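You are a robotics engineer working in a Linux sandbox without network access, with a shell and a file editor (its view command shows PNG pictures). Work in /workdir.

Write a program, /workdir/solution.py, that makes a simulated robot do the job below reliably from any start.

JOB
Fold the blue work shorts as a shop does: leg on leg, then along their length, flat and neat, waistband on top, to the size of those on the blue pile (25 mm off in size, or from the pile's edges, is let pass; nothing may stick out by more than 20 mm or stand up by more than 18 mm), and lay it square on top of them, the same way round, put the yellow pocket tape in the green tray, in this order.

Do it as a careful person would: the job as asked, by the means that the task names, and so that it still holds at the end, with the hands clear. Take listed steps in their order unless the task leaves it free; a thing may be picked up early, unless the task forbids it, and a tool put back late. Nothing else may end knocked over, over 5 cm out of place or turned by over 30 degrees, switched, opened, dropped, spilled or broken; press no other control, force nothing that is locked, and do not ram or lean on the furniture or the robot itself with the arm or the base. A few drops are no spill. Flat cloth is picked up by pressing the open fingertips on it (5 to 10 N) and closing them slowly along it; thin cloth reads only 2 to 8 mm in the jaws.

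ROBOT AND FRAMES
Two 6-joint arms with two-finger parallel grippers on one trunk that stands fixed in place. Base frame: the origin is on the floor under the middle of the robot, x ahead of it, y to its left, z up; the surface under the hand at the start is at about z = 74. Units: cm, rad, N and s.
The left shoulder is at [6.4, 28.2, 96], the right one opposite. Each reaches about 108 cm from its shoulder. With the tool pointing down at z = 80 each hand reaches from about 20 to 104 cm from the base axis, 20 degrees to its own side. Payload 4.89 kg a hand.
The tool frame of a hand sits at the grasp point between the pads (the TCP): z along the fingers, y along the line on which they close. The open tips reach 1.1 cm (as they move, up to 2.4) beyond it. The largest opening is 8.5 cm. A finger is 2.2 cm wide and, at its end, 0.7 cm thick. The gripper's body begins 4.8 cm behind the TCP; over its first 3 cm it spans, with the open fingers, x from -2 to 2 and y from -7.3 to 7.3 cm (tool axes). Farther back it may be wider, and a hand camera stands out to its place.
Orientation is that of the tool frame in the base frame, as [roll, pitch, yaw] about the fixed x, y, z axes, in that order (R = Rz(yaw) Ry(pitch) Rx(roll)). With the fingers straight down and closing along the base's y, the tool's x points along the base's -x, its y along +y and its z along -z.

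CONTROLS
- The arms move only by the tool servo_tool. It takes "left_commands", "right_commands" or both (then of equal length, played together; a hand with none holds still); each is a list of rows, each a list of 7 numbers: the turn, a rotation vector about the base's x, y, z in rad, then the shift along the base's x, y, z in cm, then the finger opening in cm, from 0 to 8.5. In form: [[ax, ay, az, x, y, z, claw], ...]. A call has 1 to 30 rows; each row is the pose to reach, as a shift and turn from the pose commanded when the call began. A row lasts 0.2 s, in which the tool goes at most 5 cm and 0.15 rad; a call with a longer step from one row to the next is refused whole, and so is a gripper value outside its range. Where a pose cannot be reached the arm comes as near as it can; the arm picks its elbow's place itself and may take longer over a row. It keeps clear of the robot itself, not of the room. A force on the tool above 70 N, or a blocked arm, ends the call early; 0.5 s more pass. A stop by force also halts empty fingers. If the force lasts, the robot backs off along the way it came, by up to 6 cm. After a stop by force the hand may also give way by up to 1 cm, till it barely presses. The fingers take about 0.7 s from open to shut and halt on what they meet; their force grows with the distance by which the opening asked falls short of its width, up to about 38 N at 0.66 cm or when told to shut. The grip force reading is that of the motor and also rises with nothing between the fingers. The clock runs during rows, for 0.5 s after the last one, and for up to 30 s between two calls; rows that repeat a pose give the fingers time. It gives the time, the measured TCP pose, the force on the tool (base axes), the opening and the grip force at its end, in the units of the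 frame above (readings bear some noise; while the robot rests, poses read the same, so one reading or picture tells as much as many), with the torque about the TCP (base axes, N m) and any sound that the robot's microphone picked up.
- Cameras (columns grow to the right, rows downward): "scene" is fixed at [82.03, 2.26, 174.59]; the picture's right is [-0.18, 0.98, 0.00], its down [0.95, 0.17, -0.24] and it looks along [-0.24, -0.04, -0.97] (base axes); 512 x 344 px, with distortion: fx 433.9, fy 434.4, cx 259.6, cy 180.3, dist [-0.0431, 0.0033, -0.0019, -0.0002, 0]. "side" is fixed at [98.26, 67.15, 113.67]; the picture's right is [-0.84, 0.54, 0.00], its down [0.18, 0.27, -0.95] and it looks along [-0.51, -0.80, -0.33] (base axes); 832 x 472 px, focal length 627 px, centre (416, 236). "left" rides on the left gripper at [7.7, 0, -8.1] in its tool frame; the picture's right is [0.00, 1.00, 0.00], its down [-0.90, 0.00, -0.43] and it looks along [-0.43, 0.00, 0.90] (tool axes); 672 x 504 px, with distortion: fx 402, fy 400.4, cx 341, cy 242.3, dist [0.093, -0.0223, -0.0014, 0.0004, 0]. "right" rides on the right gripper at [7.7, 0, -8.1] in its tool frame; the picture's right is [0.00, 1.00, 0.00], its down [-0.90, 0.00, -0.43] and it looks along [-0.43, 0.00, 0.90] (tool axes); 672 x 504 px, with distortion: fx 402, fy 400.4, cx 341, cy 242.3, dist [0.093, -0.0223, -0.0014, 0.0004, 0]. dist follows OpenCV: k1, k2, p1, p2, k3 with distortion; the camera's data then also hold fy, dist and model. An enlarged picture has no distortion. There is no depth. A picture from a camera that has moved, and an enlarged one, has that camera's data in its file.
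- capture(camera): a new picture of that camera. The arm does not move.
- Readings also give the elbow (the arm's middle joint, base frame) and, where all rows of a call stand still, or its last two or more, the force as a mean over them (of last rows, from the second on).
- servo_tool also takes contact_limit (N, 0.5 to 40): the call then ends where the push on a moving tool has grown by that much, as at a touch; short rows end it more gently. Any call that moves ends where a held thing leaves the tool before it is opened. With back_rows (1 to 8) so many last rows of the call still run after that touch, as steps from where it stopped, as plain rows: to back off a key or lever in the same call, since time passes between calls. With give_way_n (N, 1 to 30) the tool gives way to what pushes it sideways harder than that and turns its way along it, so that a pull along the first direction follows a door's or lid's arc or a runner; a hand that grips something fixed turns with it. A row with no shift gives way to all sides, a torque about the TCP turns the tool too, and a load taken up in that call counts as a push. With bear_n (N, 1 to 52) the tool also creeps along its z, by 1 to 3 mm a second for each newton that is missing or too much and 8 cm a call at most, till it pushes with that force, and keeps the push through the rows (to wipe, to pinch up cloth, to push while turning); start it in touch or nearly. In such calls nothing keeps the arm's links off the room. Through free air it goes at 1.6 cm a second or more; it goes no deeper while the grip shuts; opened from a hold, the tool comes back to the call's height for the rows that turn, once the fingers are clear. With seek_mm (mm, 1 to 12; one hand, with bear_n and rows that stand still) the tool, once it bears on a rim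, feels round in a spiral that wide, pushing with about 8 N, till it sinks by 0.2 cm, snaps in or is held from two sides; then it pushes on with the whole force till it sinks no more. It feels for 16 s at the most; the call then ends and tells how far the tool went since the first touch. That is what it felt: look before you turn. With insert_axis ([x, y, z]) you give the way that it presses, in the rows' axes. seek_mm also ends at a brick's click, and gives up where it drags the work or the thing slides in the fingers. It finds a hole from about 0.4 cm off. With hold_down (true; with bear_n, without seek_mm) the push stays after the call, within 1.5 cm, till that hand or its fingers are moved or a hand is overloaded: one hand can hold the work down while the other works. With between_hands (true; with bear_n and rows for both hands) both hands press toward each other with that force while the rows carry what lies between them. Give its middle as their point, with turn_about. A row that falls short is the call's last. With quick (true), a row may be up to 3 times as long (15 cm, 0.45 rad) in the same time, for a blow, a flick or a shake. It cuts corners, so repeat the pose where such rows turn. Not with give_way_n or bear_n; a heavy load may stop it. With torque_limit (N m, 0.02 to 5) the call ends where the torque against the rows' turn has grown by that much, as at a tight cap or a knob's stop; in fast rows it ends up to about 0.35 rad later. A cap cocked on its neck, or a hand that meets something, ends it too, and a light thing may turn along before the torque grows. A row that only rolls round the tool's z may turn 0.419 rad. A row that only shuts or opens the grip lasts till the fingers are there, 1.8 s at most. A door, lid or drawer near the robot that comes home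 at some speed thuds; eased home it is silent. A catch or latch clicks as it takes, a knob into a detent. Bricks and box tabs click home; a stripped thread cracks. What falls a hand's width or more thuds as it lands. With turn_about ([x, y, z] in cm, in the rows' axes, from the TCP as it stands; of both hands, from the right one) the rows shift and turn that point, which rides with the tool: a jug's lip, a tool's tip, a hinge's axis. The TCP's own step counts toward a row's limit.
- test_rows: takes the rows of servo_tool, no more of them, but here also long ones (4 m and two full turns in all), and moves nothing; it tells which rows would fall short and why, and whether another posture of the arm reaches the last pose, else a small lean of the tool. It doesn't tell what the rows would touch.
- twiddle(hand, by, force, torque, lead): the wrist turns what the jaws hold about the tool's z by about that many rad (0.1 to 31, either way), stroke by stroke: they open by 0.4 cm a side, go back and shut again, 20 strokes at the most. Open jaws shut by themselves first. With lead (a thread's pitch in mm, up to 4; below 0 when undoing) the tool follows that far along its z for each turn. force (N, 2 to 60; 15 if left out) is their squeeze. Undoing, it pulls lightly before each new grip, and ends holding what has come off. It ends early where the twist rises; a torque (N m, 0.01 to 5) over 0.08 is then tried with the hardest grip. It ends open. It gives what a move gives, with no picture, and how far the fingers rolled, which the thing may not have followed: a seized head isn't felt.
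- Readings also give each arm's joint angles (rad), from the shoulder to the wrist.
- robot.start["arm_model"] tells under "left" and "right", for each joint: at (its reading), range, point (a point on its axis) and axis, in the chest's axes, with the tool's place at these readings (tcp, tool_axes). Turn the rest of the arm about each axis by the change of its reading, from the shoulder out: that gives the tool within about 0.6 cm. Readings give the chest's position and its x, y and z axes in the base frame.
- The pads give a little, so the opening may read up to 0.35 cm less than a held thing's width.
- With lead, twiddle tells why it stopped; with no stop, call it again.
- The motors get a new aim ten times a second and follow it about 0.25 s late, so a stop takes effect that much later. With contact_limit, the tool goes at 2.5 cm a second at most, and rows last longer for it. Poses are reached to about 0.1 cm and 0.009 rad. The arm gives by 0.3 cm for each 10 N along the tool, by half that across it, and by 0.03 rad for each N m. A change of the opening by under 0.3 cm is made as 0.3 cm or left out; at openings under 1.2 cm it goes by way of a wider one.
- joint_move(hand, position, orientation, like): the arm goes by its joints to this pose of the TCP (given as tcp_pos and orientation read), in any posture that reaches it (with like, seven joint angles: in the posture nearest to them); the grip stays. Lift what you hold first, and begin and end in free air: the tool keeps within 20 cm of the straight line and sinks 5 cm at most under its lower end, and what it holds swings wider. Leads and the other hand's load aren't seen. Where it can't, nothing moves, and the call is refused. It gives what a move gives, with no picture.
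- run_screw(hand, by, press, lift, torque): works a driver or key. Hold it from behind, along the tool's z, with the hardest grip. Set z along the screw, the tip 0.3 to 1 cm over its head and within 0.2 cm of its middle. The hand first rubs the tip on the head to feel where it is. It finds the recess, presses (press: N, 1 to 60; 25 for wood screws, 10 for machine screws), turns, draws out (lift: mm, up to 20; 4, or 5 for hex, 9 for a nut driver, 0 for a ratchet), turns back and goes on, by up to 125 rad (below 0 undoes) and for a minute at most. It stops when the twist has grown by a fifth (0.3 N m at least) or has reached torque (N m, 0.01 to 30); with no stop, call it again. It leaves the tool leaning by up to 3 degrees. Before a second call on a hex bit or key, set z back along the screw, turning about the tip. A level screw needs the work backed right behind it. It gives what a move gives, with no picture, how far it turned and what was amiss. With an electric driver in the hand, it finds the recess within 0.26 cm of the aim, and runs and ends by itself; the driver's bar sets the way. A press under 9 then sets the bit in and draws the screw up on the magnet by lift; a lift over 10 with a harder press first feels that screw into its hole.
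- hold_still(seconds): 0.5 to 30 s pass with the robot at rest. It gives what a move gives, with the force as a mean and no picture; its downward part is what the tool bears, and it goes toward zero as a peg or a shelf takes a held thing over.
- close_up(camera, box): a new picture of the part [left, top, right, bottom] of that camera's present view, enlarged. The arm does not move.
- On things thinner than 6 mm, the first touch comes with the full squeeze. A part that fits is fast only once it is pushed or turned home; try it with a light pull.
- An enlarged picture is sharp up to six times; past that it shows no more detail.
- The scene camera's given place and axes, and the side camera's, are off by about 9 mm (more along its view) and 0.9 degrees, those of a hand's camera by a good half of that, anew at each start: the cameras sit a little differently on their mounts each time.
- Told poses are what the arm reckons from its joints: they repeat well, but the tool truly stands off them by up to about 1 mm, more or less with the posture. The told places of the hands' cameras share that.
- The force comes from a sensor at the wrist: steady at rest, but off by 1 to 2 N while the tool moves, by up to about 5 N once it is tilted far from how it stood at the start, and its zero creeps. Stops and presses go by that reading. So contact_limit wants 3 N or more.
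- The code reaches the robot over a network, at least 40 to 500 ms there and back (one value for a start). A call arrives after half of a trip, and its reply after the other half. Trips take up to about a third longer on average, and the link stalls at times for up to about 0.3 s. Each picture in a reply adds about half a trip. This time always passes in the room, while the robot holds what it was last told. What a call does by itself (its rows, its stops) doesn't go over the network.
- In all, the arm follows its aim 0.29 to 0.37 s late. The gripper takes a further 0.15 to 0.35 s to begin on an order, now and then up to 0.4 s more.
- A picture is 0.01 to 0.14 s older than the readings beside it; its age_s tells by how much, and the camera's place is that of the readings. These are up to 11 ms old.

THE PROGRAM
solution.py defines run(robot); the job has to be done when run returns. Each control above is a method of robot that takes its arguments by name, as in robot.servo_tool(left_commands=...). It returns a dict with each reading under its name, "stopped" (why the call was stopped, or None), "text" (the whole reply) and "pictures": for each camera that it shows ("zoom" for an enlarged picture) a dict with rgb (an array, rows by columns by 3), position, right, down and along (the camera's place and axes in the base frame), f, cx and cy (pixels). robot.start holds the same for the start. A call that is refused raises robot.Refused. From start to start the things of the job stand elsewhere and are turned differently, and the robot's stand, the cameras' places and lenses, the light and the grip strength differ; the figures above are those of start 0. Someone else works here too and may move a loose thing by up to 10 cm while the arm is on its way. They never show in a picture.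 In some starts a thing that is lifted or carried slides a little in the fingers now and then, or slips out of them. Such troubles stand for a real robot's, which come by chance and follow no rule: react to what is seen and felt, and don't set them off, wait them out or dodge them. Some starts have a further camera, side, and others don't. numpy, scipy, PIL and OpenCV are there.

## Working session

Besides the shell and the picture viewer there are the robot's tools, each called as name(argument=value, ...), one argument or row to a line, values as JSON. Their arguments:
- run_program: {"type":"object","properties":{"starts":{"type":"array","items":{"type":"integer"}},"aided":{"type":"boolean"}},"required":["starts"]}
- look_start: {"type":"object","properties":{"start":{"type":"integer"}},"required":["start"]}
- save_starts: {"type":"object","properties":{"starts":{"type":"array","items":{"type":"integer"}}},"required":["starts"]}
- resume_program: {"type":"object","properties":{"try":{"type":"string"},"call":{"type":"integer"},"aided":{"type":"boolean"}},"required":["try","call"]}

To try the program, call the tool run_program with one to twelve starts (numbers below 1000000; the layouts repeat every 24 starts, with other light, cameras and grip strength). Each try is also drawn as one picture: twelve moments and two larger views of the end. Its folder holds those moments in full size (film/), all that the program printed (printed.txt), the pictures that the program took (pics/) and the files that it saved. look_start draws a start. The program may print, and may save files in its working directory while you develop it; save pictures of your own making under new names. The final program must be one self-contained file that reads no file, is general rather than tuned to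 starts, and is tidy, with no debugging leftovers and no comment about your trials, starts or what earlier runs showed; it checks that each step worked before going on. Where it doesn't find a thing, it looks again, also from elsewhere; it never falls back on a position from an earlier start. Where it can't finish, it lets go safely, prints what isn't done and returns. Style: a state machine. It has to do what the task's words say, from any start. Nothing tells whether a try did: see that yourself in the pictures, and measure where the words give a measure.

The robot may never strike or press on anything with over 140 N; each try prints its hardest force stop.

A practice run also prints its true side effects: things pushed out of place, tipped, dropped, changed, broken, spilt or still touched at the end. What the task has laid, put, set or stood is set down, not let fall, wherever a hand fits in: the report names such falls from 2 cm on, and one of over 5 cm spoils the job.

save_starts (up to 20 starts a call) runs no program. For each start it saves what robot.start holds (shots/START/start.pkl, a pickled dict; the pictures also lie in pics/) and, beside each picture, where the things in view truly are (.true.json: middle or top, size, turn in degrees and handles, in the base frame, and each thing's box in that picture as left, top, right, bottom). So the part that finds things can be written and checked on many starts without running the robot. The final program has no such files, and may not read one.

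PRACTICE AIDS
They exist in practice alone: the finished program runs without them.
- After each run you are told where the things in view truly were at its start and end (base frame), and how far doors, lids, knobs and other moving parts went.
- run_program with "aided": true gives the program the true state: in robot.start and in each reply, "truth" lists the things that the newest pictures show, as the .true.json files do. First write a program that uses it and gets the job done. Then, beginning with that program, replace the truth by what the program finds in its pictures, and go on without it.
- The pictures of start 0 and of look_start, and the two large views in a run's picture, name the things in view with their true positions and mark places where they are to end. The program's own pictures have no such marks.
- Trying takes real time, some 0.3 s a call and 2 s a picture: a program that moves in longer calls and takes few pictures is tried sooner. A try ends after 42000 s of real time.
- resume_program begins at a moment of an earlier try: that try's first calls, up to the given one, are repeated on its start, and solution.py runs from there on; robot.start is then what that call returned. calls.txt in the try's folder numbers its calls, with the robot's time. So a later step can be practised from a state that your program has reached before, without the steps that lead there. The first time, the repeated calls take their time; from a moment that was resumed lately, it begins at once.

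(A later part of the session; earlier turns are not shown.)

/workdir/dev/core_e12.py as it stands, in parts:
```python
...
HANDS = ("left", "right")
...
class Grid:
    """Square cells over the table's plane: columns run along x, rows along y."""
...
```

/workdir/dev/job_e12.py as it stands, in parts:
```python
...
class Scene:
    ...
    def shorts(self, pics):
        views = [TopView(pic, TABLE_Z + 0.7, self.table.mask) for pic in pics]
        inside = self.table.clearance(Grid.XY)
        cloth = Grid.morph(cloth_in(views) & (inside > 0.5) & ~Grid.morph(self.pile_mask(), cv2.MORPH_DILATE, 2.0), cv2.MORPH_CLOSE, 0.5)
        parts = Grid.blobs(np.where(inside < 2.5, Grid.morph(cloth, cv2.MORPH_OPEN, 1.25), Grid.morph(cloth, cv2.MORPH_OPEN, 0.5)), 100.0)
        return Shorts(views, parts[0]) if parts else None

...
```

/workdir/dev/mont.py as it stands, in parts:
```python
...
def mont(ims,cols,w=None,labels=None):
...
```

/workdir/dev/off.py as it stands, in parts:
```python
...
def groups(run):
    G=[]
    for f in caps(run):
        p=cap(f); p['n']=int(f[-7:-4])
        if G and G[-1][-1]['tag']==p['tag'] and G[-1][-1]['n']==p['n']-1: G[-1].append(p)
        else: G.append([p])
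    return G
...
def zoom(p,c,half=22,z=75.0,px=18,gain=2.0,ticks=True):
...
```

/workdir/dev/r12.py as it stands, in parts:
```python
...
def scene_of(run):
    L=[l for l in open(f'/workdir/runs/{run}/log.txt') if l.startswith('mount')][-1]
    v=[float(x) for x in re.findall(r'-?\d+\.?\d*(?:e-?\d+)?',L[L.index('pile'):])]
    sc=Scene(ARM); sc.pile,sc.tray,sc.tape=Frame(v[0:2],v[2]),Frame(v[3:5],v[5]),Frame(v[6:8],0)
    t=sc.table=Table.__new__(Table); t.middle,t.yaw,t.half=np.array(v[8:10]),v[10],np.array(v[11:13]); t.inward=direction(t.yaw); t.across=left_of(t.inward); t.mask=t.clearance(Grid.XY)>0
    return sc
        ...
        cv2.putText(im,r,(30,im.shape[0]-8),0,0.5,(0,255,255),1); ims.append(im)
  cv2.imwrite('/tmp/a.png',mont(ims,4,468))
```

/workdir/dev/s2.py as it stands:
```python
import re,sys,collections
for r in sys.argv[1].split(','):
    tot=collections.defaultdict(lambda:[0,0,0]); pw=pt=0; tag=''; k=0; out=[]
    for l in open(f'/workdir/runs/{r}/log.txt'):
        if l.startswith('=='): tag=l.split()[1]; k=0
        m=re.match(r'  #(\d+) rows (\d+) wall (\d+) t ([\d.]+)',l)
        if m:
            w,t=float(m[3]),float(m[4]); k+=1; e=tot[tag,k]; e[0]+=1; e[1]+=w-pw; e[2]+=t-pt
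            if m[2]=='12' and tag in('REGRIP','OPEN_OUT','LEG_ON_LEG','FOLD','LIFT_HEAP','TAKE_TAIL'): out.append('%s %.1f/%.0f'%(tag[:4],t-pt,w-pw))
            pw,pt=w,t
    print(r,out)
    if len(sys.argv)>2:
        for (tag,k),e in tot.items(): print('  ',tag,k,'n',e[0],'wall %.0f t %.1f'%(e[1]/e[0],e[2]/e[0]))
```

View /tmp/a1.png

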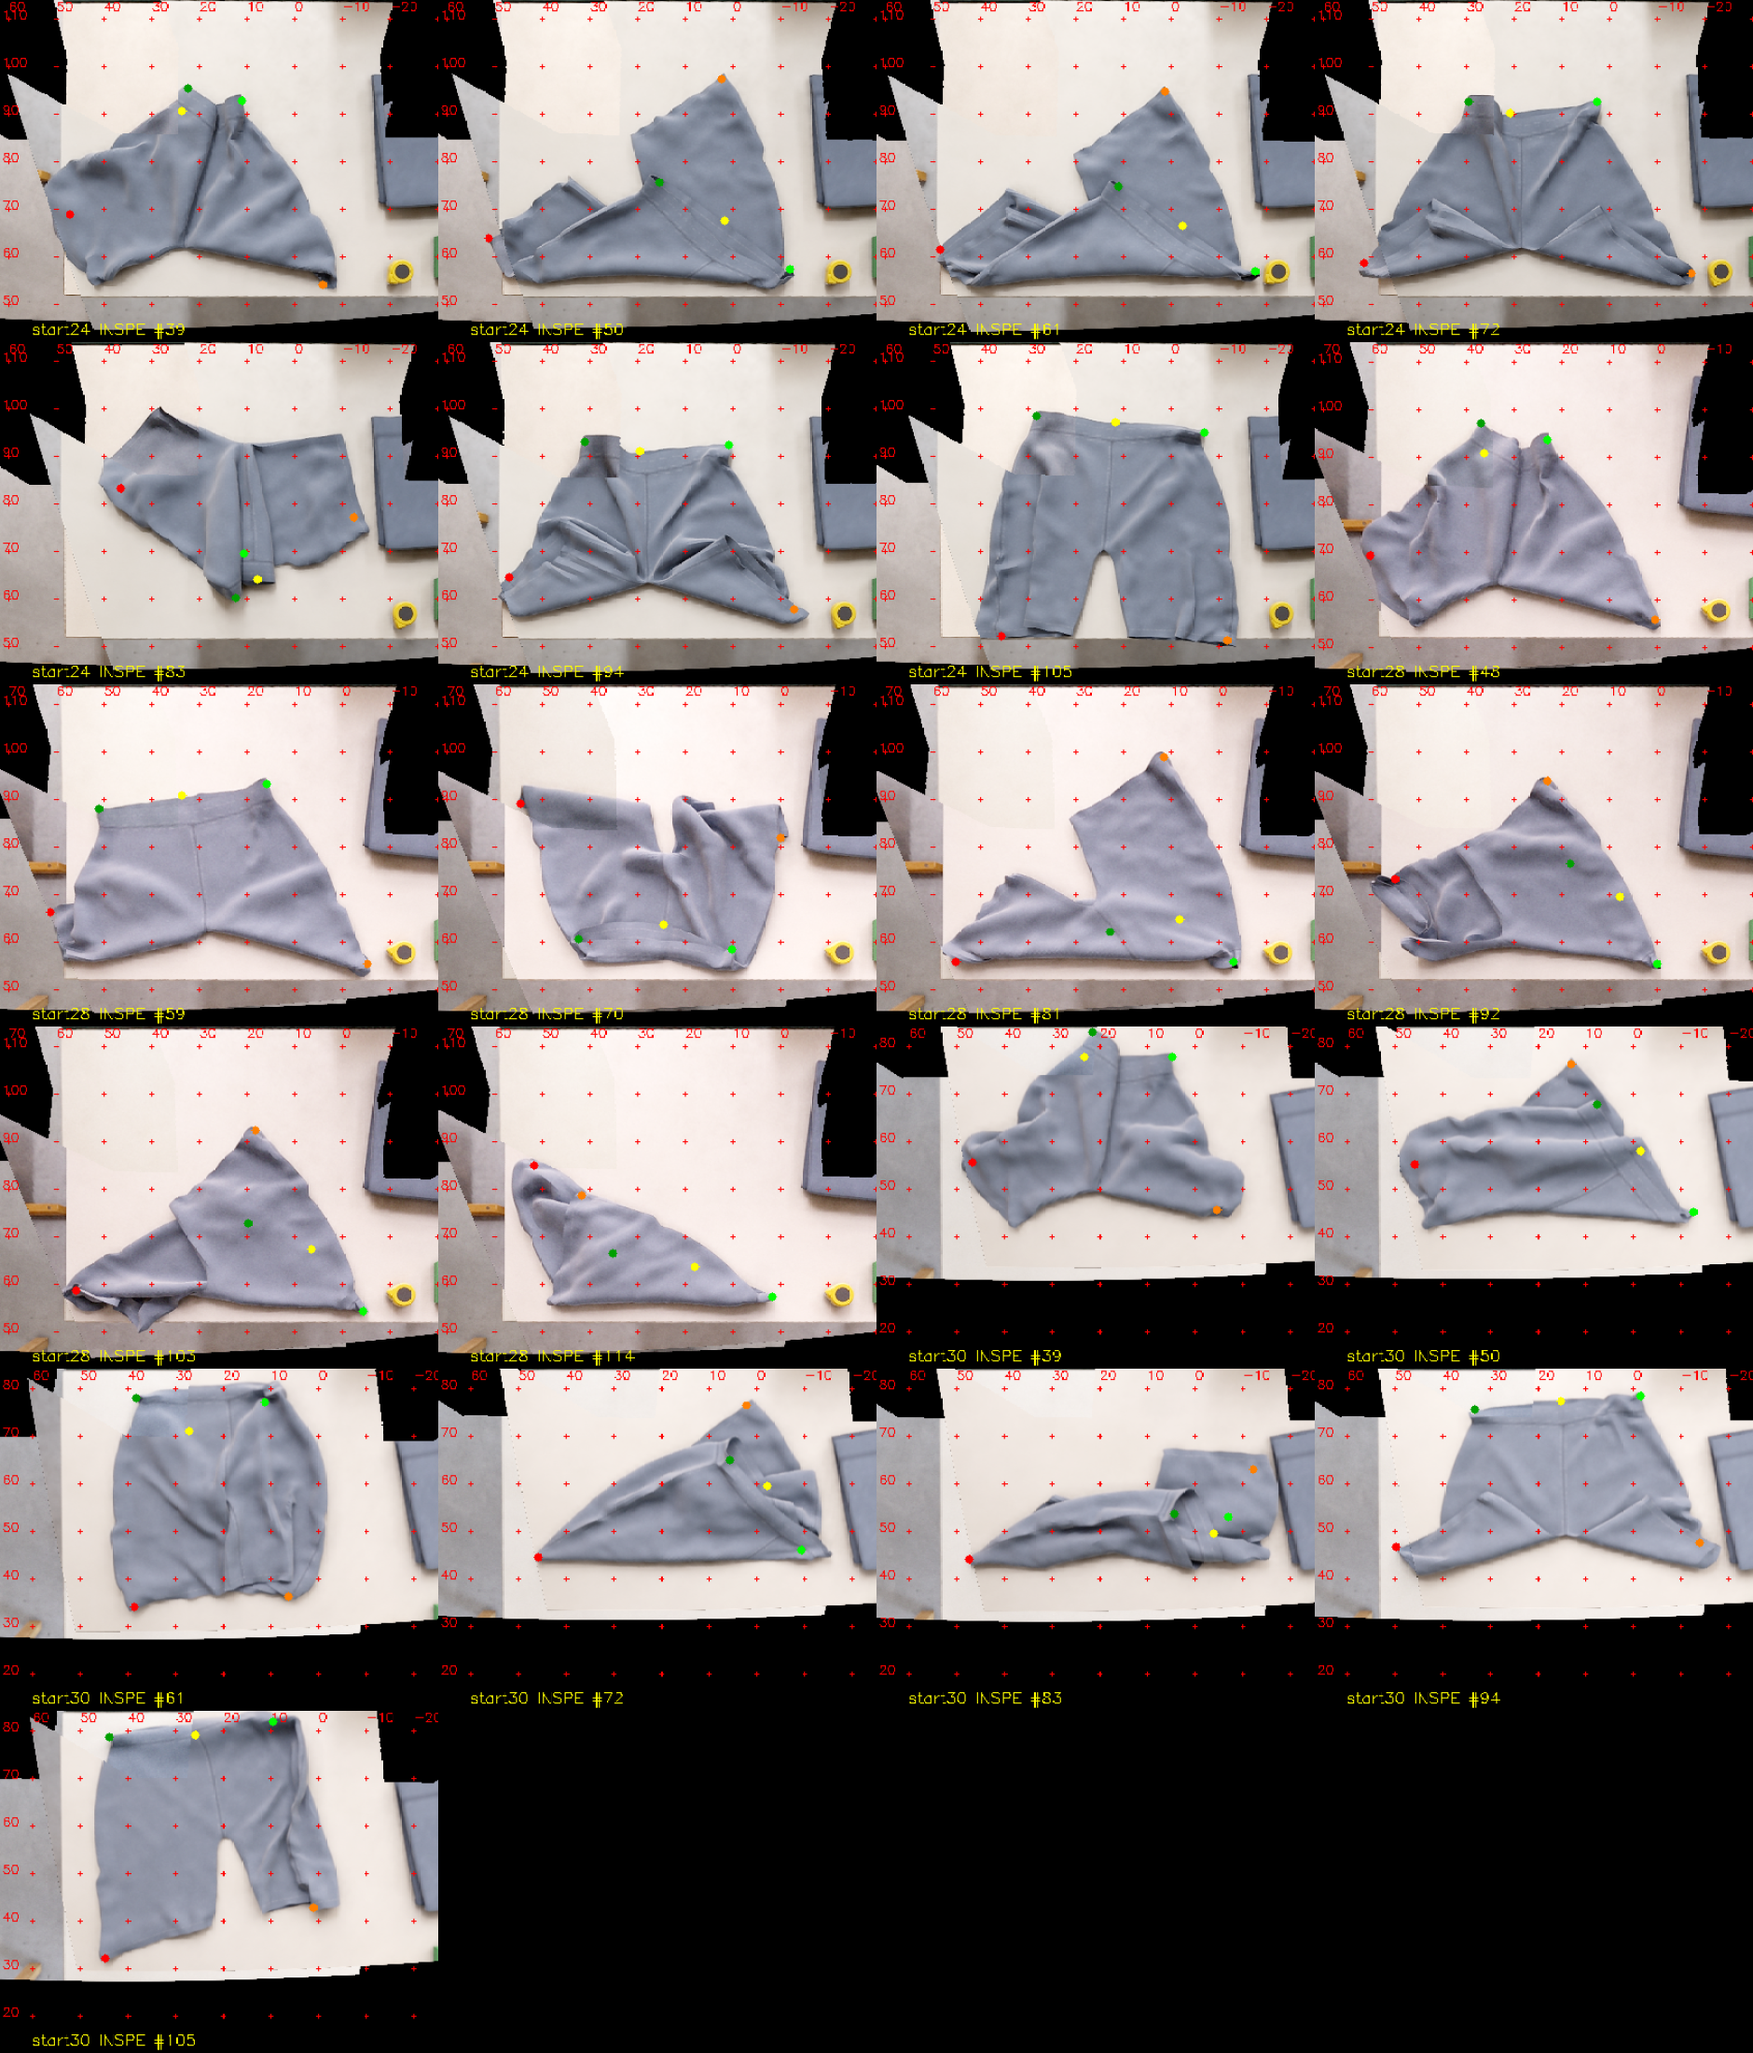

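View /tmp/a2.png

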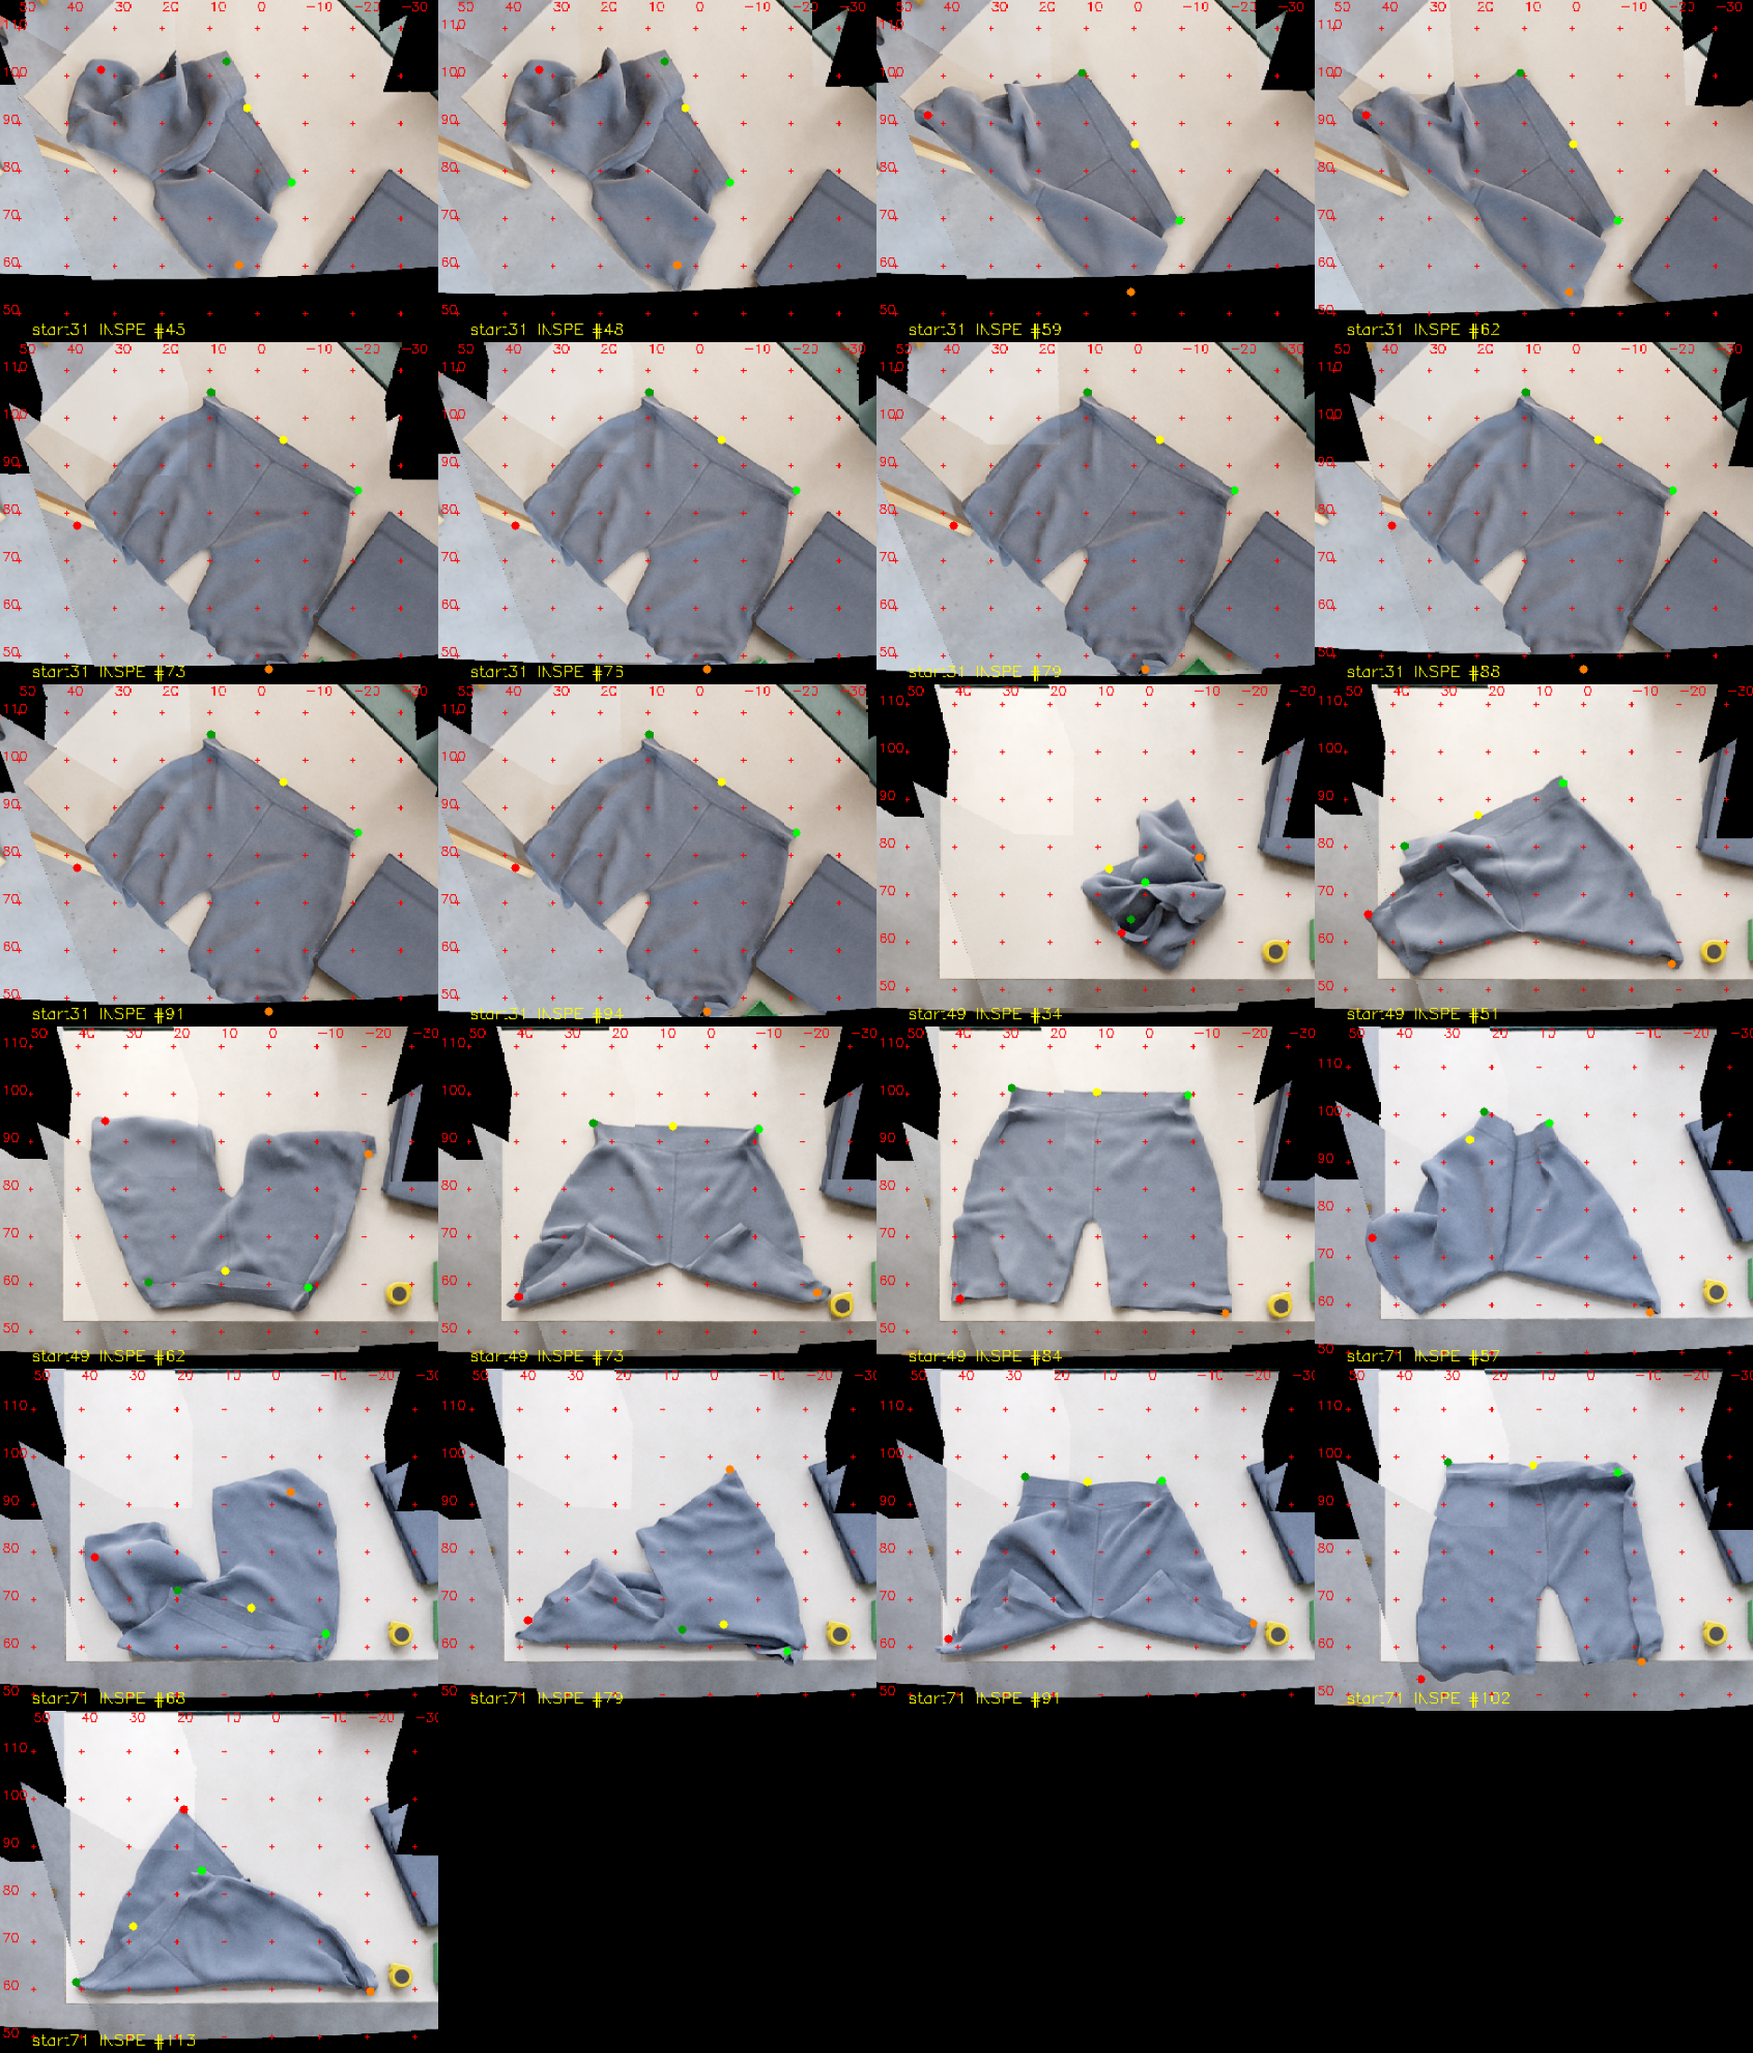

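```bash
cd /workdir/dev; python3 s2.py 014_start24,014_start31 v | cut -c1-260 | head -120; grep -n "on pile" ../runs/01[234]*/log.txt | cut -c1-260
```

```text
014_start24 ['LIFT 8.4/670', 'TAKE 9.6/378', 'REGR 10.2/459', 'REGR 8.5/399', 'REGR 10.5/369', 'OPEN 11.0/508', 'REGR 4.3/176', 'OPEN 5.0/163', 'LEG_ 9.1/221', 'LEG_ 5.3/133']
   SURVEY 1 n 1 wall 5 t 1.8
   SURVEY 2 n 1 wall 9 t 2.0
   CALIBRATE 1 n 1 wall 15 t 3.3
   CALIBRATE 2 n 1 wall 12 t 2.9
   PARK_TAPE 1 n 1 wall 17 t 3.3
   PARK_TAPE 2 n 1 wall 12 t 2.4
   PARK_TAPE 3 n 1 wall 9 t 2.6
   PARK_TAPE 4 n 1 wall 8 t 1.6
   PARK_TAPE 5 n 1 wall 19 t 4.0
   PARK_TAPE 6 n 1 wall 8 t 1.9
   PARK_TAPE 7 n 1 wall 7 t 2.0
   INSPECT 1 n 8 wall 10 t 2.5
   LIFT_HEAP 1 n 1 wall 51 t 3.3
   LIFT_HEAP 2 n 1 wall 670 t 8.4
   LIFT_HEAP 3 n 1 wall 102 t 1.2
   TAKE_TAIL 1 n 1 wall 433 t 7.2
   TAKE_TAIL 2 n 1 wall 96 t 2.6
   TAKE_TAIL 3 n 1 wall 97 t 2.5
   TAKE_TAIL 4 n 1 wall 378 t 9.6
   TAKE_TAIL 5 n 1 wall 73 t 2.0
   SPREAD 1 n 5 wall 104 t 2.8
   SPREAD 2 n 5 wall 139 t 4.0
   SPREAD 3 n 5 wall 163 t 4.3
   SPREAD 4 n 5 wall 204 t 5.2
   SPREAD 5 n 5 wall 41 t 1.6
   REGRIP 1 n 4 wall 36 t 3.7
   REGRIP 2 n 4 wall 351 t 8.4
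   REGRIP 3 n 4 wall 82 t 2.0
   OPEN_OUT 1 n 2 wall 36 t 3.6
   OPEN_OUT 2 n 2 wall 336 t 8.0
   OPEN_OUT 3 n 2 wall 50 t 1.4
   OPEN_OUT 4 n 2 wall 117 t 4.7
   OPEN_OUT 5 n 2 wall 76 t 2.9
   OPEN_OUT 6 n 2 wall 125 t 5.0
   OPEN_OUT 7 n 2 wall 89 t 3.9
   OPEN_OUT 8 n 2 wall 27 t 1.2
   LEG_ON_LEG 1 n 2 wall 26 t 3.8
   LEG_ON_LEG 2 n 2 wall 177 t 7.2
   LEG_ON_LEG 3 n 2 wall 42 t 1.8
   LEG_ON_LEG 4 n 2 wall 135 t 6.2
   LEG_ON_LEG 5 n 2 wall 247 t 7.6
   CHECK_LEGS 1 n 3 wall 7 t 1.8
014_start31 ['LIFT 9.3/636', 'TAKE 7.2/352', 'REGR 9.8/536', 'OPEN 10.3/451', 'LEG_ 10.4/462', 'FOLD 4.8/285']
   SURVEY 1 n 1 wall 4 t 1.6
   SURVEY 2 n 1 wall 9 t 1.5
   CALIBRATE 1 n 1 wall 15 t 3.0
   CALIBRATE 2 n 1 wall 11 t 2.6
   PARK_TAPE 1 n 1 wall 15 t 2.8
   PARK_TAPE 2 n 1 wall 12 t 2.2
   PARK_TAPE 3 n 1 wall 9 t 2.5
   PARK_TAPE 4 n 1 wall 7 t 1.6
   PARK_TAPE 5 n 1 wall 26 t 5.3
   PARK_TAPE 6 n 1 wall 7 t 1.3
   PARK_TAPE 7 n 1 wall 9 t 2.0
   INSPECT 1 n 7 wall 13 t 2.3
   LIFT_HEAP 1 n 1 wall 46 t 2.8
   LIFT_HEAP 2 n 1 wall 636 t 9.3
   LIFT_HEAP 3 n 1 wall 84 t 1.2
   TAKE_TAIL 1 n 1 wall 417 t 6.8
   TAKE_TAIL 2 n 1 wall 125 t 2.6
   TAKE_TAIL 3 n 1 wall 103 t 2.3
   TAKE_TAIL 4 n 1 wall 352 t 7.2
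   TAKE_TAIL 5 n 1 wall 52 t 1.1
   SPREAD 1 n 2 wall 150 t 3.3
   SPREAD 2 n 2 wall 132 t 2.7
   SPREAD 3 n 2 wall 194 t 4.0
   SPREAD 4 n 2 wall 224 t 4.5
   SPREAD 5 n 2 wall 41 t 1.2
   INSPECT 2 n 4 wall 9 t 2.0
   REGRIP 1 n 1 wall 99 t 4.6
   REGRIP 2 n 1 wall 536 t 9.8
   REGRIP 3 n 1 wall 100 t 2.0
   OPEN_OUT 1 n 1 wall 29 t 3.2
   OPEN_OUT 2 n 1 wall 451 t 10.3
   OPEN_OUT 3 n 1 wall 104 t 2.1
   OPEN_OUT 4 n 1 wall 203 t 5.2
   OPEN_OUT 5 n 1 wall 83 t 2.3
   OPEN_OUT 6 n 1 wall 140 t 4.8
   OPEN_OUT 7 n 1 wall 115 t 3.4
   OPEN_OUT 8 n 1 wall 37 t 1.3
   INSPECT 3 n 2 wall 8 t 1.7
   LEG_ON_LEG 1 n 1 wall 49 t 4.4
   LEG_ON_LEG 2 n 1 wall 462 t 10.4
   LEG_ON_LEG 3 n 1 wall 51 t 1.1
   LEG_ON_LEG 4 n 1 wall 220 t 6.4
   LEG_ON_LEG 5 n 1 wall 220 t 6.9
   CHECK_LEGS 1 n 1 wall 10 t 2.5
   FOLD 1 n 1 wall 45 t 3.1
   FOLD 2 n 1 wall 285 t 4.8
   FOLD 3 n 1 wall 73 t 1.1
   STACK 1 n 1 wall 256 t 6.4
   STACK 2 n 1 wall 98 t 2.0
   STACK 3 n 1 wall 113 t 1.9
   STACK 4 n 1 wall 113 t 2.8
   CHECK_STACK 1 n 2 wall 16 t 2.1
   PRESS 1 n 1 wall 173 t 6.9
   PRESS 2 n 1 wall 292 t 6.7
   PRESS 3 n 1 wall 164 t 4.4
   CHECK_STACK 2 n 1 wall 11 t 2.4
   CHECK_STACK 3 n 1 wall 5 t 1.3
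   STOW_TAPE 1 n 20 wall 9 t 1.6
   trouble 1 n 1 wall 15 t 3.2
../runs/014_start31/log.txt:224:on pile C [12.5, 3.9, 77.4] W [20.5, 20.9, 77.4] [15.3, 20.5, 78.1] H [19.8, 28.1, 78.4] [16.1, 24.8, 77.4] top 81.8 box [[0.9, 0.6], [0.2, 26.5], [19.8, 28.1], [19.1, 1.7]]
../runs/014_start31/log.txt:236:on pile C [12.1, 3.8, 77.4] W [28.2, 12.5, 76.9] [16.5, 19.4, 78.0] H [20.2, 27.1, 78.6] [16.0, 23.9, 77.3] top 82.5 box [[1.2, -0.2], [9.6, 27.8], [20.2, 27.1], [18.4, -2.0]]
```

```bash
cd /workdir/dev; sed -n '/== STACK/,/== STOW/p' ../runs/014_start31/log.txt | cut -c1-230 | head -50; echo; grep -v "^truth" ../runs/012_start36/log.txt | cut -c1-230 | tail -n 75
```

```text
== STACK
  #108 rows 28 wall 7132 t 214.6  L [ 66.4 -21.9 109.3] F[ 0.8  0.7 -1.1] o0.72 R [ 56.  -40.8 109.4] F[ 1.6  0.6 -2.3] o0.69
       own [[54.8, -44.8, 89.6], [53.1, -40.7, 90.7], [63.0, -40.6, 84.9], [61.1, -39.1, 82.9]] neck [71.7, -25.5, 82.6] top 109.5 open 0.1
  #109 rows 6 wall 7230 t 216.6  L [ 67.7 -22.8  87.3] F[0.5 1.6 1. ] o0.72 R [ 57.  -41.7  87.4] F[ 2.3 -0.2 -1. ] o0.69
       own [[61.7, -46.0, 74.9], [59.5, -43.5, 77.3], [62.3, -40.8, 77.3], [58.3, -37.7, 78.3]] neck [65.2, -22.3, 77.5] top 87.5 open 0.14
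  #110 rows 6 wall 7343 t 218.5  L [ 56.  -14.7  80.1] F[2.  1.7 3.5] o0.72 R [ 43.8 -32.7  80. ] F[ 3.5 -1.9 -0.1] o0.69
       own [[57.6, -46.3, 78.5], [56.3, -41.5, 77.4], [62.2, -40.8, 77.4], [58.1, -37.5, 78.1]] neck [65.1, -22.2, 77.4] top 81.8 open 0.23
  #111 rows 7 wall 7456 t 221.3  L [ 52.9 -12.6  83.2] F[2.2 2.5 0.4] o2.64 R [ 40.8 -30.5  83.2] F[ 2.9 -0.8 -1.9] o2.61
       own [[57.6, -46.3, 78.4], [56.4, -41.5, 77.4], [62.2, -40.8, 77.4], [58.2, -37.5, 78.1]] neck [65.2, -22.2, 77.4] top 81.8 open 0.23
on pile C [12.5, 3.9, 77.4] W [20.5, 20.9, 77.4] [15.3, 20.5, 78.1] H [19.8, 28.1, 78.4] [16.1, 24.8, 77.4] top 81.8 box [[0.9, 0.6], [0.2, 26.5], [19.8, 28.1], [19.1, 1.7]]
== CHECK_STACK
  #112 rows 9 wall 7469 t 223.9  L [ 44.  46. 116.] F[-0.7  0.1  0.1] o8.52 R [ 63.9 -32.4 113.7] F[-1.4 -0.8  0.5] o8.49
       own [[57.6, -46.3, 78.4], [56.4, -41.5, 77.4], [62.2, -40.8, 77.4], [58.2, -37.5, 78.1]] neck [65.2, -22.2, 77.4] top 81.8 open 0.23
  #113 capture right CHECK_STACK
== PRESS
  #114 rows 30 wall 7642 t 230.8  R [ 54.1 -41.4  80.2] F[-0.3  0.8  8.5] o4.59
       own [[57.7, -46.2, 78.4], [56.3, -41.5, 77.3], [62.2, -40.8, 77.3], [58.3, -37.2, 77.8]] neck [65.2, -22.2, 77.4] top 81.9 open 0.23
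  #115 rows 30 wall 7934 t 237.5  R [ 71.2 -25.8  83.3] F[-1.6  0.2  0.1] o4.44
       own [[58.5, -45.7, 78.6], [56.8, -40.7, 77.3], [71.0, -36.3, 81.9], [59.7, -37.3, 78.0]] neck [64.6, -21.8, 77.4] top 84.6 open 0.22
  #116 rows 18 wall 8098 t 241.9  R [ 69.  -38.8  83.5] F[-0.1  0.1 -0.7] o4.44
       own [[58.5, -45.7, 78.6], [56.8, -40.7, 77.3], [73.3, -38.2, 76.9], [59.7, -37.3, 78.0]] neck [64.9, -21.9, 77.4] top 82.5 open 0.23
on pile C [12.1, 3.8, 77.4] W [28.2, 12.5, 76.9] [16.5, 19.4, 78.0] H [20.2, 27.1, 78.6] [16.0, 23.9, 77.3] top 82.5 box [[1.2, -0.2], [9.6, 27.8], [20.2, 27.1], [18.4, -2.0]]
== CHECK_STACK
  #117 rows 5 wall 8116 t 243.6  L [ 44.   46.1 116. ] F[ 0.1  0.  -0.5] o8.52 R [ 63.9 -32.5 116.8] F[-1.2 -0.9  0. ] o8.49
       own [[58.5, -45.7, 78.6], [56.8, -40.7, 77.3], [73.3, -38.2, 76.9], [59.7, -37.3, 78.0]] neck [64.9, -21.9, 77.4] top 82.5 open 0.23
  #118 capture right CHECK_STACK
truth [{'name': 'blue work shorts', 'centre': [61.6, -28.8, 78.9], 'corners': [[58.2, -12.5, 78.5], [49.3, -40.3, 78.8], [58.5, -45.7, 78.6], [73.4, -20.7, 78.0]], 'top_z': 82.5, 'own_corners': [[58.5, -45.7, 78.6], [56.8, -40.7, 
  #119 rows 6 wall 8127 t 246.0  L [68.5 13.8 95.9] F[0.6 1.1 1.1] o8.52
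       own [[58.5, -45.7, 78.6], [56.8, -40.7, 77.3], [73.3, -38.2, 76.9], [59.7, -37.3, 78.0]] neck [64.9, -21.9, 77.4] top 82.5 open 0.23
  #120 rows 2 wall 8132 t 247.3  L [72.5  8.5 92.6] F[0.8 0.8 1.2] o8.52
       own [[58.5, -45.7, 78.6], [56.8, -40.7, 77.3], [73.3, -38.2, 76.9], [59.7, -37.3, 78.0]] neck [64.9, -21.9, 77.4] top 82.5 open 0.23
  #121 capture left low
  #122 capture side low
== STOW_TAPE

  #43 rows 6 wall 4037 t 240.4  L [ 87.6 -25.3  87.4] F[ 1.1 -1.2  0.7] o0.62 R [ 83.6 -47.7  88.5] F[1.1 2.7 2.5] o0.66
       own [[90.6, -52.4, 74.8], [86.8, -51.7, 74.2], [101.2, -45.1, 74.9], [102.0, -42.3, 74.1]] neck [106.3, -26.8, 75.2] top 88.6 open 0.21
swing pump small 17.5 C [33.5, -1.6, 75.2] W [34.2, 17.4, 74.9] [34.1, 14.5, 74.1] H [26.4, 27.6, 74.8] [22.5, 28.1, 74.2] top 88.6 box [[17.2, 29.4], [27.3, 26.8], [33.5, -1.6], [16.3, -0.0]]
  #44 capture side swings
  #45 capture scene swings
  #46 rows 11 wall 4119 t 243.8  L [ 87.8 -25.4 107. ] F[ 0.4 -3.5 -0.6] o0.62 R [ 83.7 -47.8 108. ] F[1.2 4.3 0.4] o0.66
       own [[83.0, -51.1, 88.1], [80.2, -50.9, 89.4], [87.8, -40.5, 82.6], [85.5, -37.9, 81.1]] neck [96.0, -27.0, 83.5] top 108.2 open 0.08
hang 17.5 C [23.7, 1.8, 83.5] W [20.1, 17.1, 82.6] [17.1, 15.4, 81.1] H [18.7, 28.7, 88.1] [16.0, 29.4, 89.4] top 108.2 box [[15.0, 28.4], [20.5, 28.1], [23.4, 1.0], [16.5, -0.0]]
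  #47 rows 6 wall 4167 t 245.8  L [ 79.2 -22.6  86.1] F[ 0.4 -2.7  0.2] o0.59 R [ 75.  -45.   87.3] F[1.4 3.6 1.8] o0.66
       own [[82.5, -49.8, 78.5], [78.6, -50.5, 77.8], [88.2, -41.6, 77.5], [85.9, -38.3, 77.3]] neck [95.4, -24.8, 78.0] top 87.5 open 0.2
swing static 17.5 C [22.5, -0.1, 78.0] W [20.8, 18.1, 77.5] [17.6, 15.6, 77.3] H [17.9, 27.6, 78.5] [14.4, 29.5, 77.8] top 87.5 box [[6.4, 29.2], [17.5, 28.1], [22.5, -0.1], [4.1, 2.7]]
  #48 capture side swings
  #49 capture scene swings
  #50 rows 12 wall 4378 t 249.3  L [ 86.3 -24.9 108.1] F[ 1.  -1.6 -0.9] o0.62 R [ 82.3 -47.3 109.3] F[1.1 3.2 0.1] o0.66
       own [[83.5, -51.1, 89.4], [80.4, -51.2, 90.3], [89.8, -41.1, 84.3], [87.9, -38.3, 82.5]] neck [97.5, -26.3, 85.6] top 109.4 open 0.09
hang 16.0 C [24.9, 0.6, 85.6] W [22.2, 17.1, 84.3] [19.5, 15.0, 82.5] H [19.2, 28.5, 89.4] [16.3, 29.6, 90.3] top 109.4 box [[14.5, 28.1], [19.2, 28.5], [24.9, 0.6], [15.0, -0.0]]
  #51 rows 6 wall 4520 t 251.6  L [ 87.7 -25.4  86.2] F[ 0.7 -2.   0.3] o0.59 R [ 83.6 -47.8  87.3] F[1.2 3.2 1.7] o0.66
       own [[92.7, -53.7, 74.9], [88.5, -53.2, 74.1], [103.3, -46.1, 75.8], [104.4, -43.5, 74.3]] neck [108.3, -27.8, 75.5] top 87.5 open 0.22
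swing pump early 17.5 C [35.7, -1.2, 75.5] W [36.5, 17.7, 75.8] [36.8, 14.9, 74.3] H [28.8, 28.2, 74.9] [24.6, 29.0, 74.1] top 87.5 box [[17.9, 29.5], [28.8, 28.2], [35.7, -1.2], [16.4, 0.0]]
  #52 capture side swings
  #53 capture scene swings
  #54 rows 9 wall 4632 t 254.6  L [ 73.6 -20.9  80.1] F[ 0.3 -1.1  2.1] o0.59 R [ 66.8 -42.4  80.1] F[2.2 3.6 4.3] o0.66
       own [[84.0, -51.9, 79.5], [82.7, -52.8, 77.3], [93.7, -44.4, 79.6], [95.9, -42.5, 78.1]] neck [99.6, -26.6, 79.8] top 80.2 open 0.31
down C [27.0, 0.3, 79.8] W [26.9, 19.0, 79.6] [28.4, 16.6, 78.1] H [19.9, 29.2, 79.5] [19.0, 30.4, 77.3] top 80.2 box [[0.5, 27.8], [19.0, 30.4], [27.2, -0.1], [1.7, 0.0]]
  #55 capture side swings
  #56 rows 7 wall 4696 t 257.5  L [ 70.1 -19.8  83.2] F[ 1.5 -0.8  0.7] o2.65 R [ 63.2 -41.2  83.2] F[2.9 3.  3.2] o2.61
       own [[84.0, -51.9, 79.5], [82.7, -52.8, 77.3], [93.7, -44.4, 79.6], [95.9, -42.5, 78.0]] neck [99.6, -26.6, 79.7] top 80.1 open 0.31
released C [27.0, 0.3, 79.7] W [26.9, 19.0, 79.6] [28.4, 16.6, 78.0] H [19.9, 29.2, 79.5] [19.0, 30.4, 77.3] top 80.1 box [[0.3, 27.9], [19.0, 30.4], [27.2, -0.1], [0.8, 0.9]]
== end
  #57 rows 8 wall 4702 t 260.2  L [82.9  6.  92.5] F[0.1 2.9 0.8] o8.50 R [ 81.4 -36.3 108. ] F[-0.4 -0.7 -0.1] o8.46
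       own [[84.0, -51.9, 79.5], [82.7, -52.8, 77.3], [93.7, -44.4, 79.6], [95.9, -42.5, 78.0]] neck [99.6, -26.6, 79.7] top 80.1 open 0.31
  #58 capture right end
  #59 capture left end
  #60 capture side end
[{'name': 'blue work shorts', 'centre': [81.9, -34.6, 78.2], 'corners': [[65.7, -44.7, 78.9], [82.7, -52.8, 77.3], [99.9, -26.3, 78.8], [74.4, -19.1, 77.9]], 'top_z': 80.1, 'own_corners': [[84.0, -51.9, 79.5], [82.7, -52.8, 77.3],
  #61 rows 6 wall 4720 t 262.8  R [ 96.3 -27.8  81.4] F[-0.4  0.4  0.7] o0.00
       own [[84.0, -51.9, 79.5], [82.7, -52.8, 77.3], [93.7, -44.4, 79.6], [95.9, -42.5, 78.0]] neck [99.6, -26.6, 79.7] top 80.1 open 0.31
  #62 rows 5 wall 4757 t 264.6  R [ 96.5 -27.9  80.2] F[-2.8  1.3 10.2] o0.00
       own [[84.0, -51.9, 79.5], [82.7, -52.8, 77.3], [93.7, -44.4, 79.6], [95.9, -42.5, 78.0]] neck [99.6, -26.7, 79.0] top 80.1 open 0.31
  #63 rows 2 wall 4781 t 265.8  R [ 96.6 -27.9  85. ] F[0.2 0.5 0.1] o0.00
       own [[84.0, -51.9, 79.5], [82.7, -52.8, 77.3], [93.7, -44.5, 79.6], [95.9, -42.5, 78.0]] neck [99.7, -26.5, 79.5] top 80.1 open 0.31
pat [24.5  2.5] 15.0 tip z 77.82 C [27.1, 0.2, 79.5] W [26.9, 19.1, 79.6] [28.4, 16.6, 78.0] H [19.9, 29.2, 79.5] [19.0, 30.4, 77.3] top 80.1 box [[0.3, 27.9], [19.0, 30.4], [27.3, -0.2], [0.8, 0.9]]
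  #64 rows 6 wall 4796 t 267.8  R [ 92.  -41.7  81.4] F[-0.7 -0.1  0.8] o0.00
       own [[84.0, -51.9, 79.5], [82.7, -52.8, 77.3], [93.7, -44.4, 79.3], [95.9, -42.5, 77.9]] neck [99.7, -26.5, 79.5] top 80.1 open 0.31
  #65 rows 5 wall 4836 t 269.5  R [ 92.1 -41.7  80.1] F[-4.1  0.3 12.4] o0.00
       own [[84.0, -51.9, 79.4], [82.7, -52.8, 77.3], [93.7, -44.4, 78.3], [95.9, -42.5, 77.2]] neck [99.7, -26.5, 79.5] top 80.1 open 0.31
  #66 rows 2 wall 4859 t 270.6  R [ 92.1 -41.7  84.9] F[-0.4  0.  -0.3] o0.00
       own [[84.0, -51.9, 79.5], [82.7, -52.8, 77.3], [93.7, -44.5, 79.1], [95.9, -42.5, 77.7]] neck [99.7, -26.5, 79.5] top 80.1 open 0.31
pat [24.5 17. ] 15.0 tip z 77.72 C [27.1, 0.2, 79.5] W [26.9, 19.1, 79.1] [28.4, 16.6, 77.7] H [19.9, 29.2, 79.5] [19.0, 30.4, 77.3] top 80.1 box [[0.3, 27.9], [19.0, 30.4], [27.3, -0.2], [0.8, 0.9]]
  #67 rows 7 wall 4872 t 272.8  R [ 74.5 -21.2  81.4] F[-0.6  0.2  1.2] o0.00
       own [[84.0, -51.9, 79.5], [82.7, -52.8, 77.3], [93.7, -44.5, 79.1], [95.9, -42.5, 77.7]] neck [99.7, -26.5, 79.5] top 80.1 open 0.31
  #68 rows 5 wall 4912 t 274.5  R [ 74.6 -21.1  80.3] F[-1.2  1.2  8.9] o0.00
       own [[84.0, -51.8, 79.5], [82.7, -52.8, 77.4], [93.7, -44.5, 79.2], [95.9, -42.5, 77.7]] neck [99.7, -26.5, 79.5] top 80.1 open 0.31
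  #69 rows 2 wall 4937 t 275.7  R [ 74.6 -21.2  85.4] F[ 0.  -0.3 -0.3] o0.00
       own [[84.0, -51.9, 79.5], [82.7, -52.8, 77.3], [93.7, -44.5, 79.2], [95.9, -42.5, 77.7]] neck [99.7, -26.5, 79.5] top 80.1 open 0.31
pat [1.5 2.8] 15.0 tip z 77.93 C [27.1, 0.2, 79.5] W [26.9, 19.1, 79.2] [28.4, 16.6, 77.7] H [19.9, 29.2, 79.5] [19.0, 30.4, 77.3] top 80.1 box [[0.3, 27.9], [19.0, 30.4], [27.3, -0.2], [1.1, 0.4]]
  #70 rows 5 wall 4948 t 277.4  R [ 71.4 -30.9  81.4] F[-0.2 -0.3  0.9] o0.00
       own [[84.0, -51.9, 79.5], [82.7, -52.8, 77.3], [93.7, -44.5, 79.2], [95.9, -42.5, 77.7]] neck [99.7, -26.5, 79.5] top 80.1 open 0.31
  #71 rows 5 wall 4990 t 279.1  R [ 71.4 -30.8  80.4] F[-3.9  0.4 12.8] o0.00
       own [[84.0, -51.8, 79.5], [82.7, -52.8, 77.4], [93.7, -44.5, 79.2], [95.9, -42.5, 77.7]] neck [99.7, -26.6, 79.6] top 80.1 open 0.31
  #72 rows 2 wall 5012 t 280.3  R [ 71.4 -30.9  85.3] F[ 0.1  0.1 -0.2] o0.00
       own [[84.0, -51.9, 79.5], [82.7, -52.8, 77.3], [93.7, -44.5, 79.2], [95.9, -42.5, 77.7]] neck [99.7, -26.5, 79.5] top 80.1 open 0.31
pat [ 1.5 13. ] 15.0 tip z 78.00 C [27.1, 0.2, 79.5] W [26.9, 19.1, 79.2] [28.4, 16.6, 77.7] H [19.9, 29.2, 79.5] [19.0, 30.4, 77.3] top 80.1 box [[0.2, 27.9], [19.0, 30.4], [27.3, -0.2], [1.1, 0.4]]
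  #73 rows 5 wall 5027 t 282.0  R [ 67.8 -41.8  81.4] F[0.  0.1 0.8] o0.00
       own [[84.0, -51.9, 79.5], [82.7, -52.8, 77.3], [93.7, -44.5, 79.2], [95.9, -42.5, 77.7]] neck [99.7, -26.5, 79.5] top 80.1 open 0.31
  #74 rows 5 wall 5071 t 283.8  R [ 67.9 -41.8  80.2] F[-4.  -0.5 12.2] o0.00
       own [[84.0, -51.8, 79.5], [82.7, -52.8, 77.3], [93.6, -44.6, 79.2], [95.9, -42.5, 77.7]] neck [99.7, -26.6, 79.6] top 80.2 open 0.31
  #75 rows 2 wall 5096 t 284.9  R [ 67.8 -41.8  85.2] F[-0.1 -0.1 -0.2] o0.00
       own [[84.0, -51.9, 79.5], [82.7, -52.8, 77.3], [93.7, -44.5, 79.2], [95.9, -42.5, 77.7]] neck [99.7, -26.6, 79.5] top 80.1 open 0.31
pat [ 1.5 24.5] 15.0 tip z 77.78 C [27.1, 0.3, 79.5] W [26.9, 19.1, 79.2] [28.4, 16.6, 77.7] H [19.9, 29.2, 79.5] [19.0, 30.4, 77.3] top 80.1 box [[0.2, 27.9], [19.0, 30.4], [27.3, -0.2], [1.1, 0.4]]
  #76 rows 5 wall 5101 t 286.8  L [82.9  6.  92.5] F[-0.2  3.   0.5] o8.50 R [ 81.4 -36.3 108. ] F[-0.9 -1.3  0.1] o8.46
       own [[84.0, -51.9, 79.5], [82.7, -52.8, 77.3], [93.7, -44.5, 79.2], [95.9, -42.5, 77.7]] neck [99.7, -26.6, 79.5] top 80.1 open 0.31
  #77 capture right end
  #78 capture left end
  #79 capture side end
```

```bash
cd /workdir/dev; cat > s5.py <<'E'
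"""chosen capture groups, enlarged: run:n,run:n"""
from r12 import *
ims=[]
for it in sys.argv[1].split(','):
    r,n=it.split(':'); r=r.replace('_','_start')
    g=next(g for g in groups(r) if any(p['n']==int(n) for p in g)); ps=[p for p in g if p['camera'] in HANDS]
    if g[0]['tag']=='CHECK_LEGS': ps=ps[:1]
    sc=scene_of(r); sh=sc.shorts(ps); pts=Grid.XY[sh.mask]; c=(pts.min(0)+pts.max(0))/2
    im=zoom(ps,c,(29,35),74.7,8.6,2.5); cv2.putText(im,it,(30,im.shape[0]-8),0,0.6,(0,255,255),1); ims.append(im)
cv2.imwrite('/tmp/a.png',mont(ims,3,600))
E
grep -n "capture right INSPECT" ../runs/011_start47/log.txt ../runs/011_start36/log.txt | cut -c1-100; python3 s5.py 014_30:94,014_30:105,014_24:105,014_71:91,014_71:102,014_49:84
```

```text
../runs/011_start47/log.txt:41:  #23 capture right INSPECT
../runs/011_start47/log.txt:78:  #40 capture right INSPECT
../runs/011_start47/log.txt:110:  #55 capture right INSPECT
../runs/011_start47/log.txt:130:  #64 capture right INSPECT
../runs/011_start47/log.txt:149:  #73 capture right INSPECT
../runs/011_start47/log.txt:195:  #94 capture right INSPECT
../runs/011_start36/log.txt:41:  #23 capture right INSPECT
../runs/011_start36/log.txt:77:  #40 capture right INSPECT
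../runs/011_start36/log.txt:101:  #51 capture right INSPECT
../runs/011_start36/log.txt:124:  #62 capture right INSPECT
../runs/011_start36/log.txt:158:  #76 capture right INSPECT
../runs/011_start36/log.txt:182:  #87 capture right INSPECT
../runs/011_start36/log.txt:206:  #98 capture right INSPECT
```

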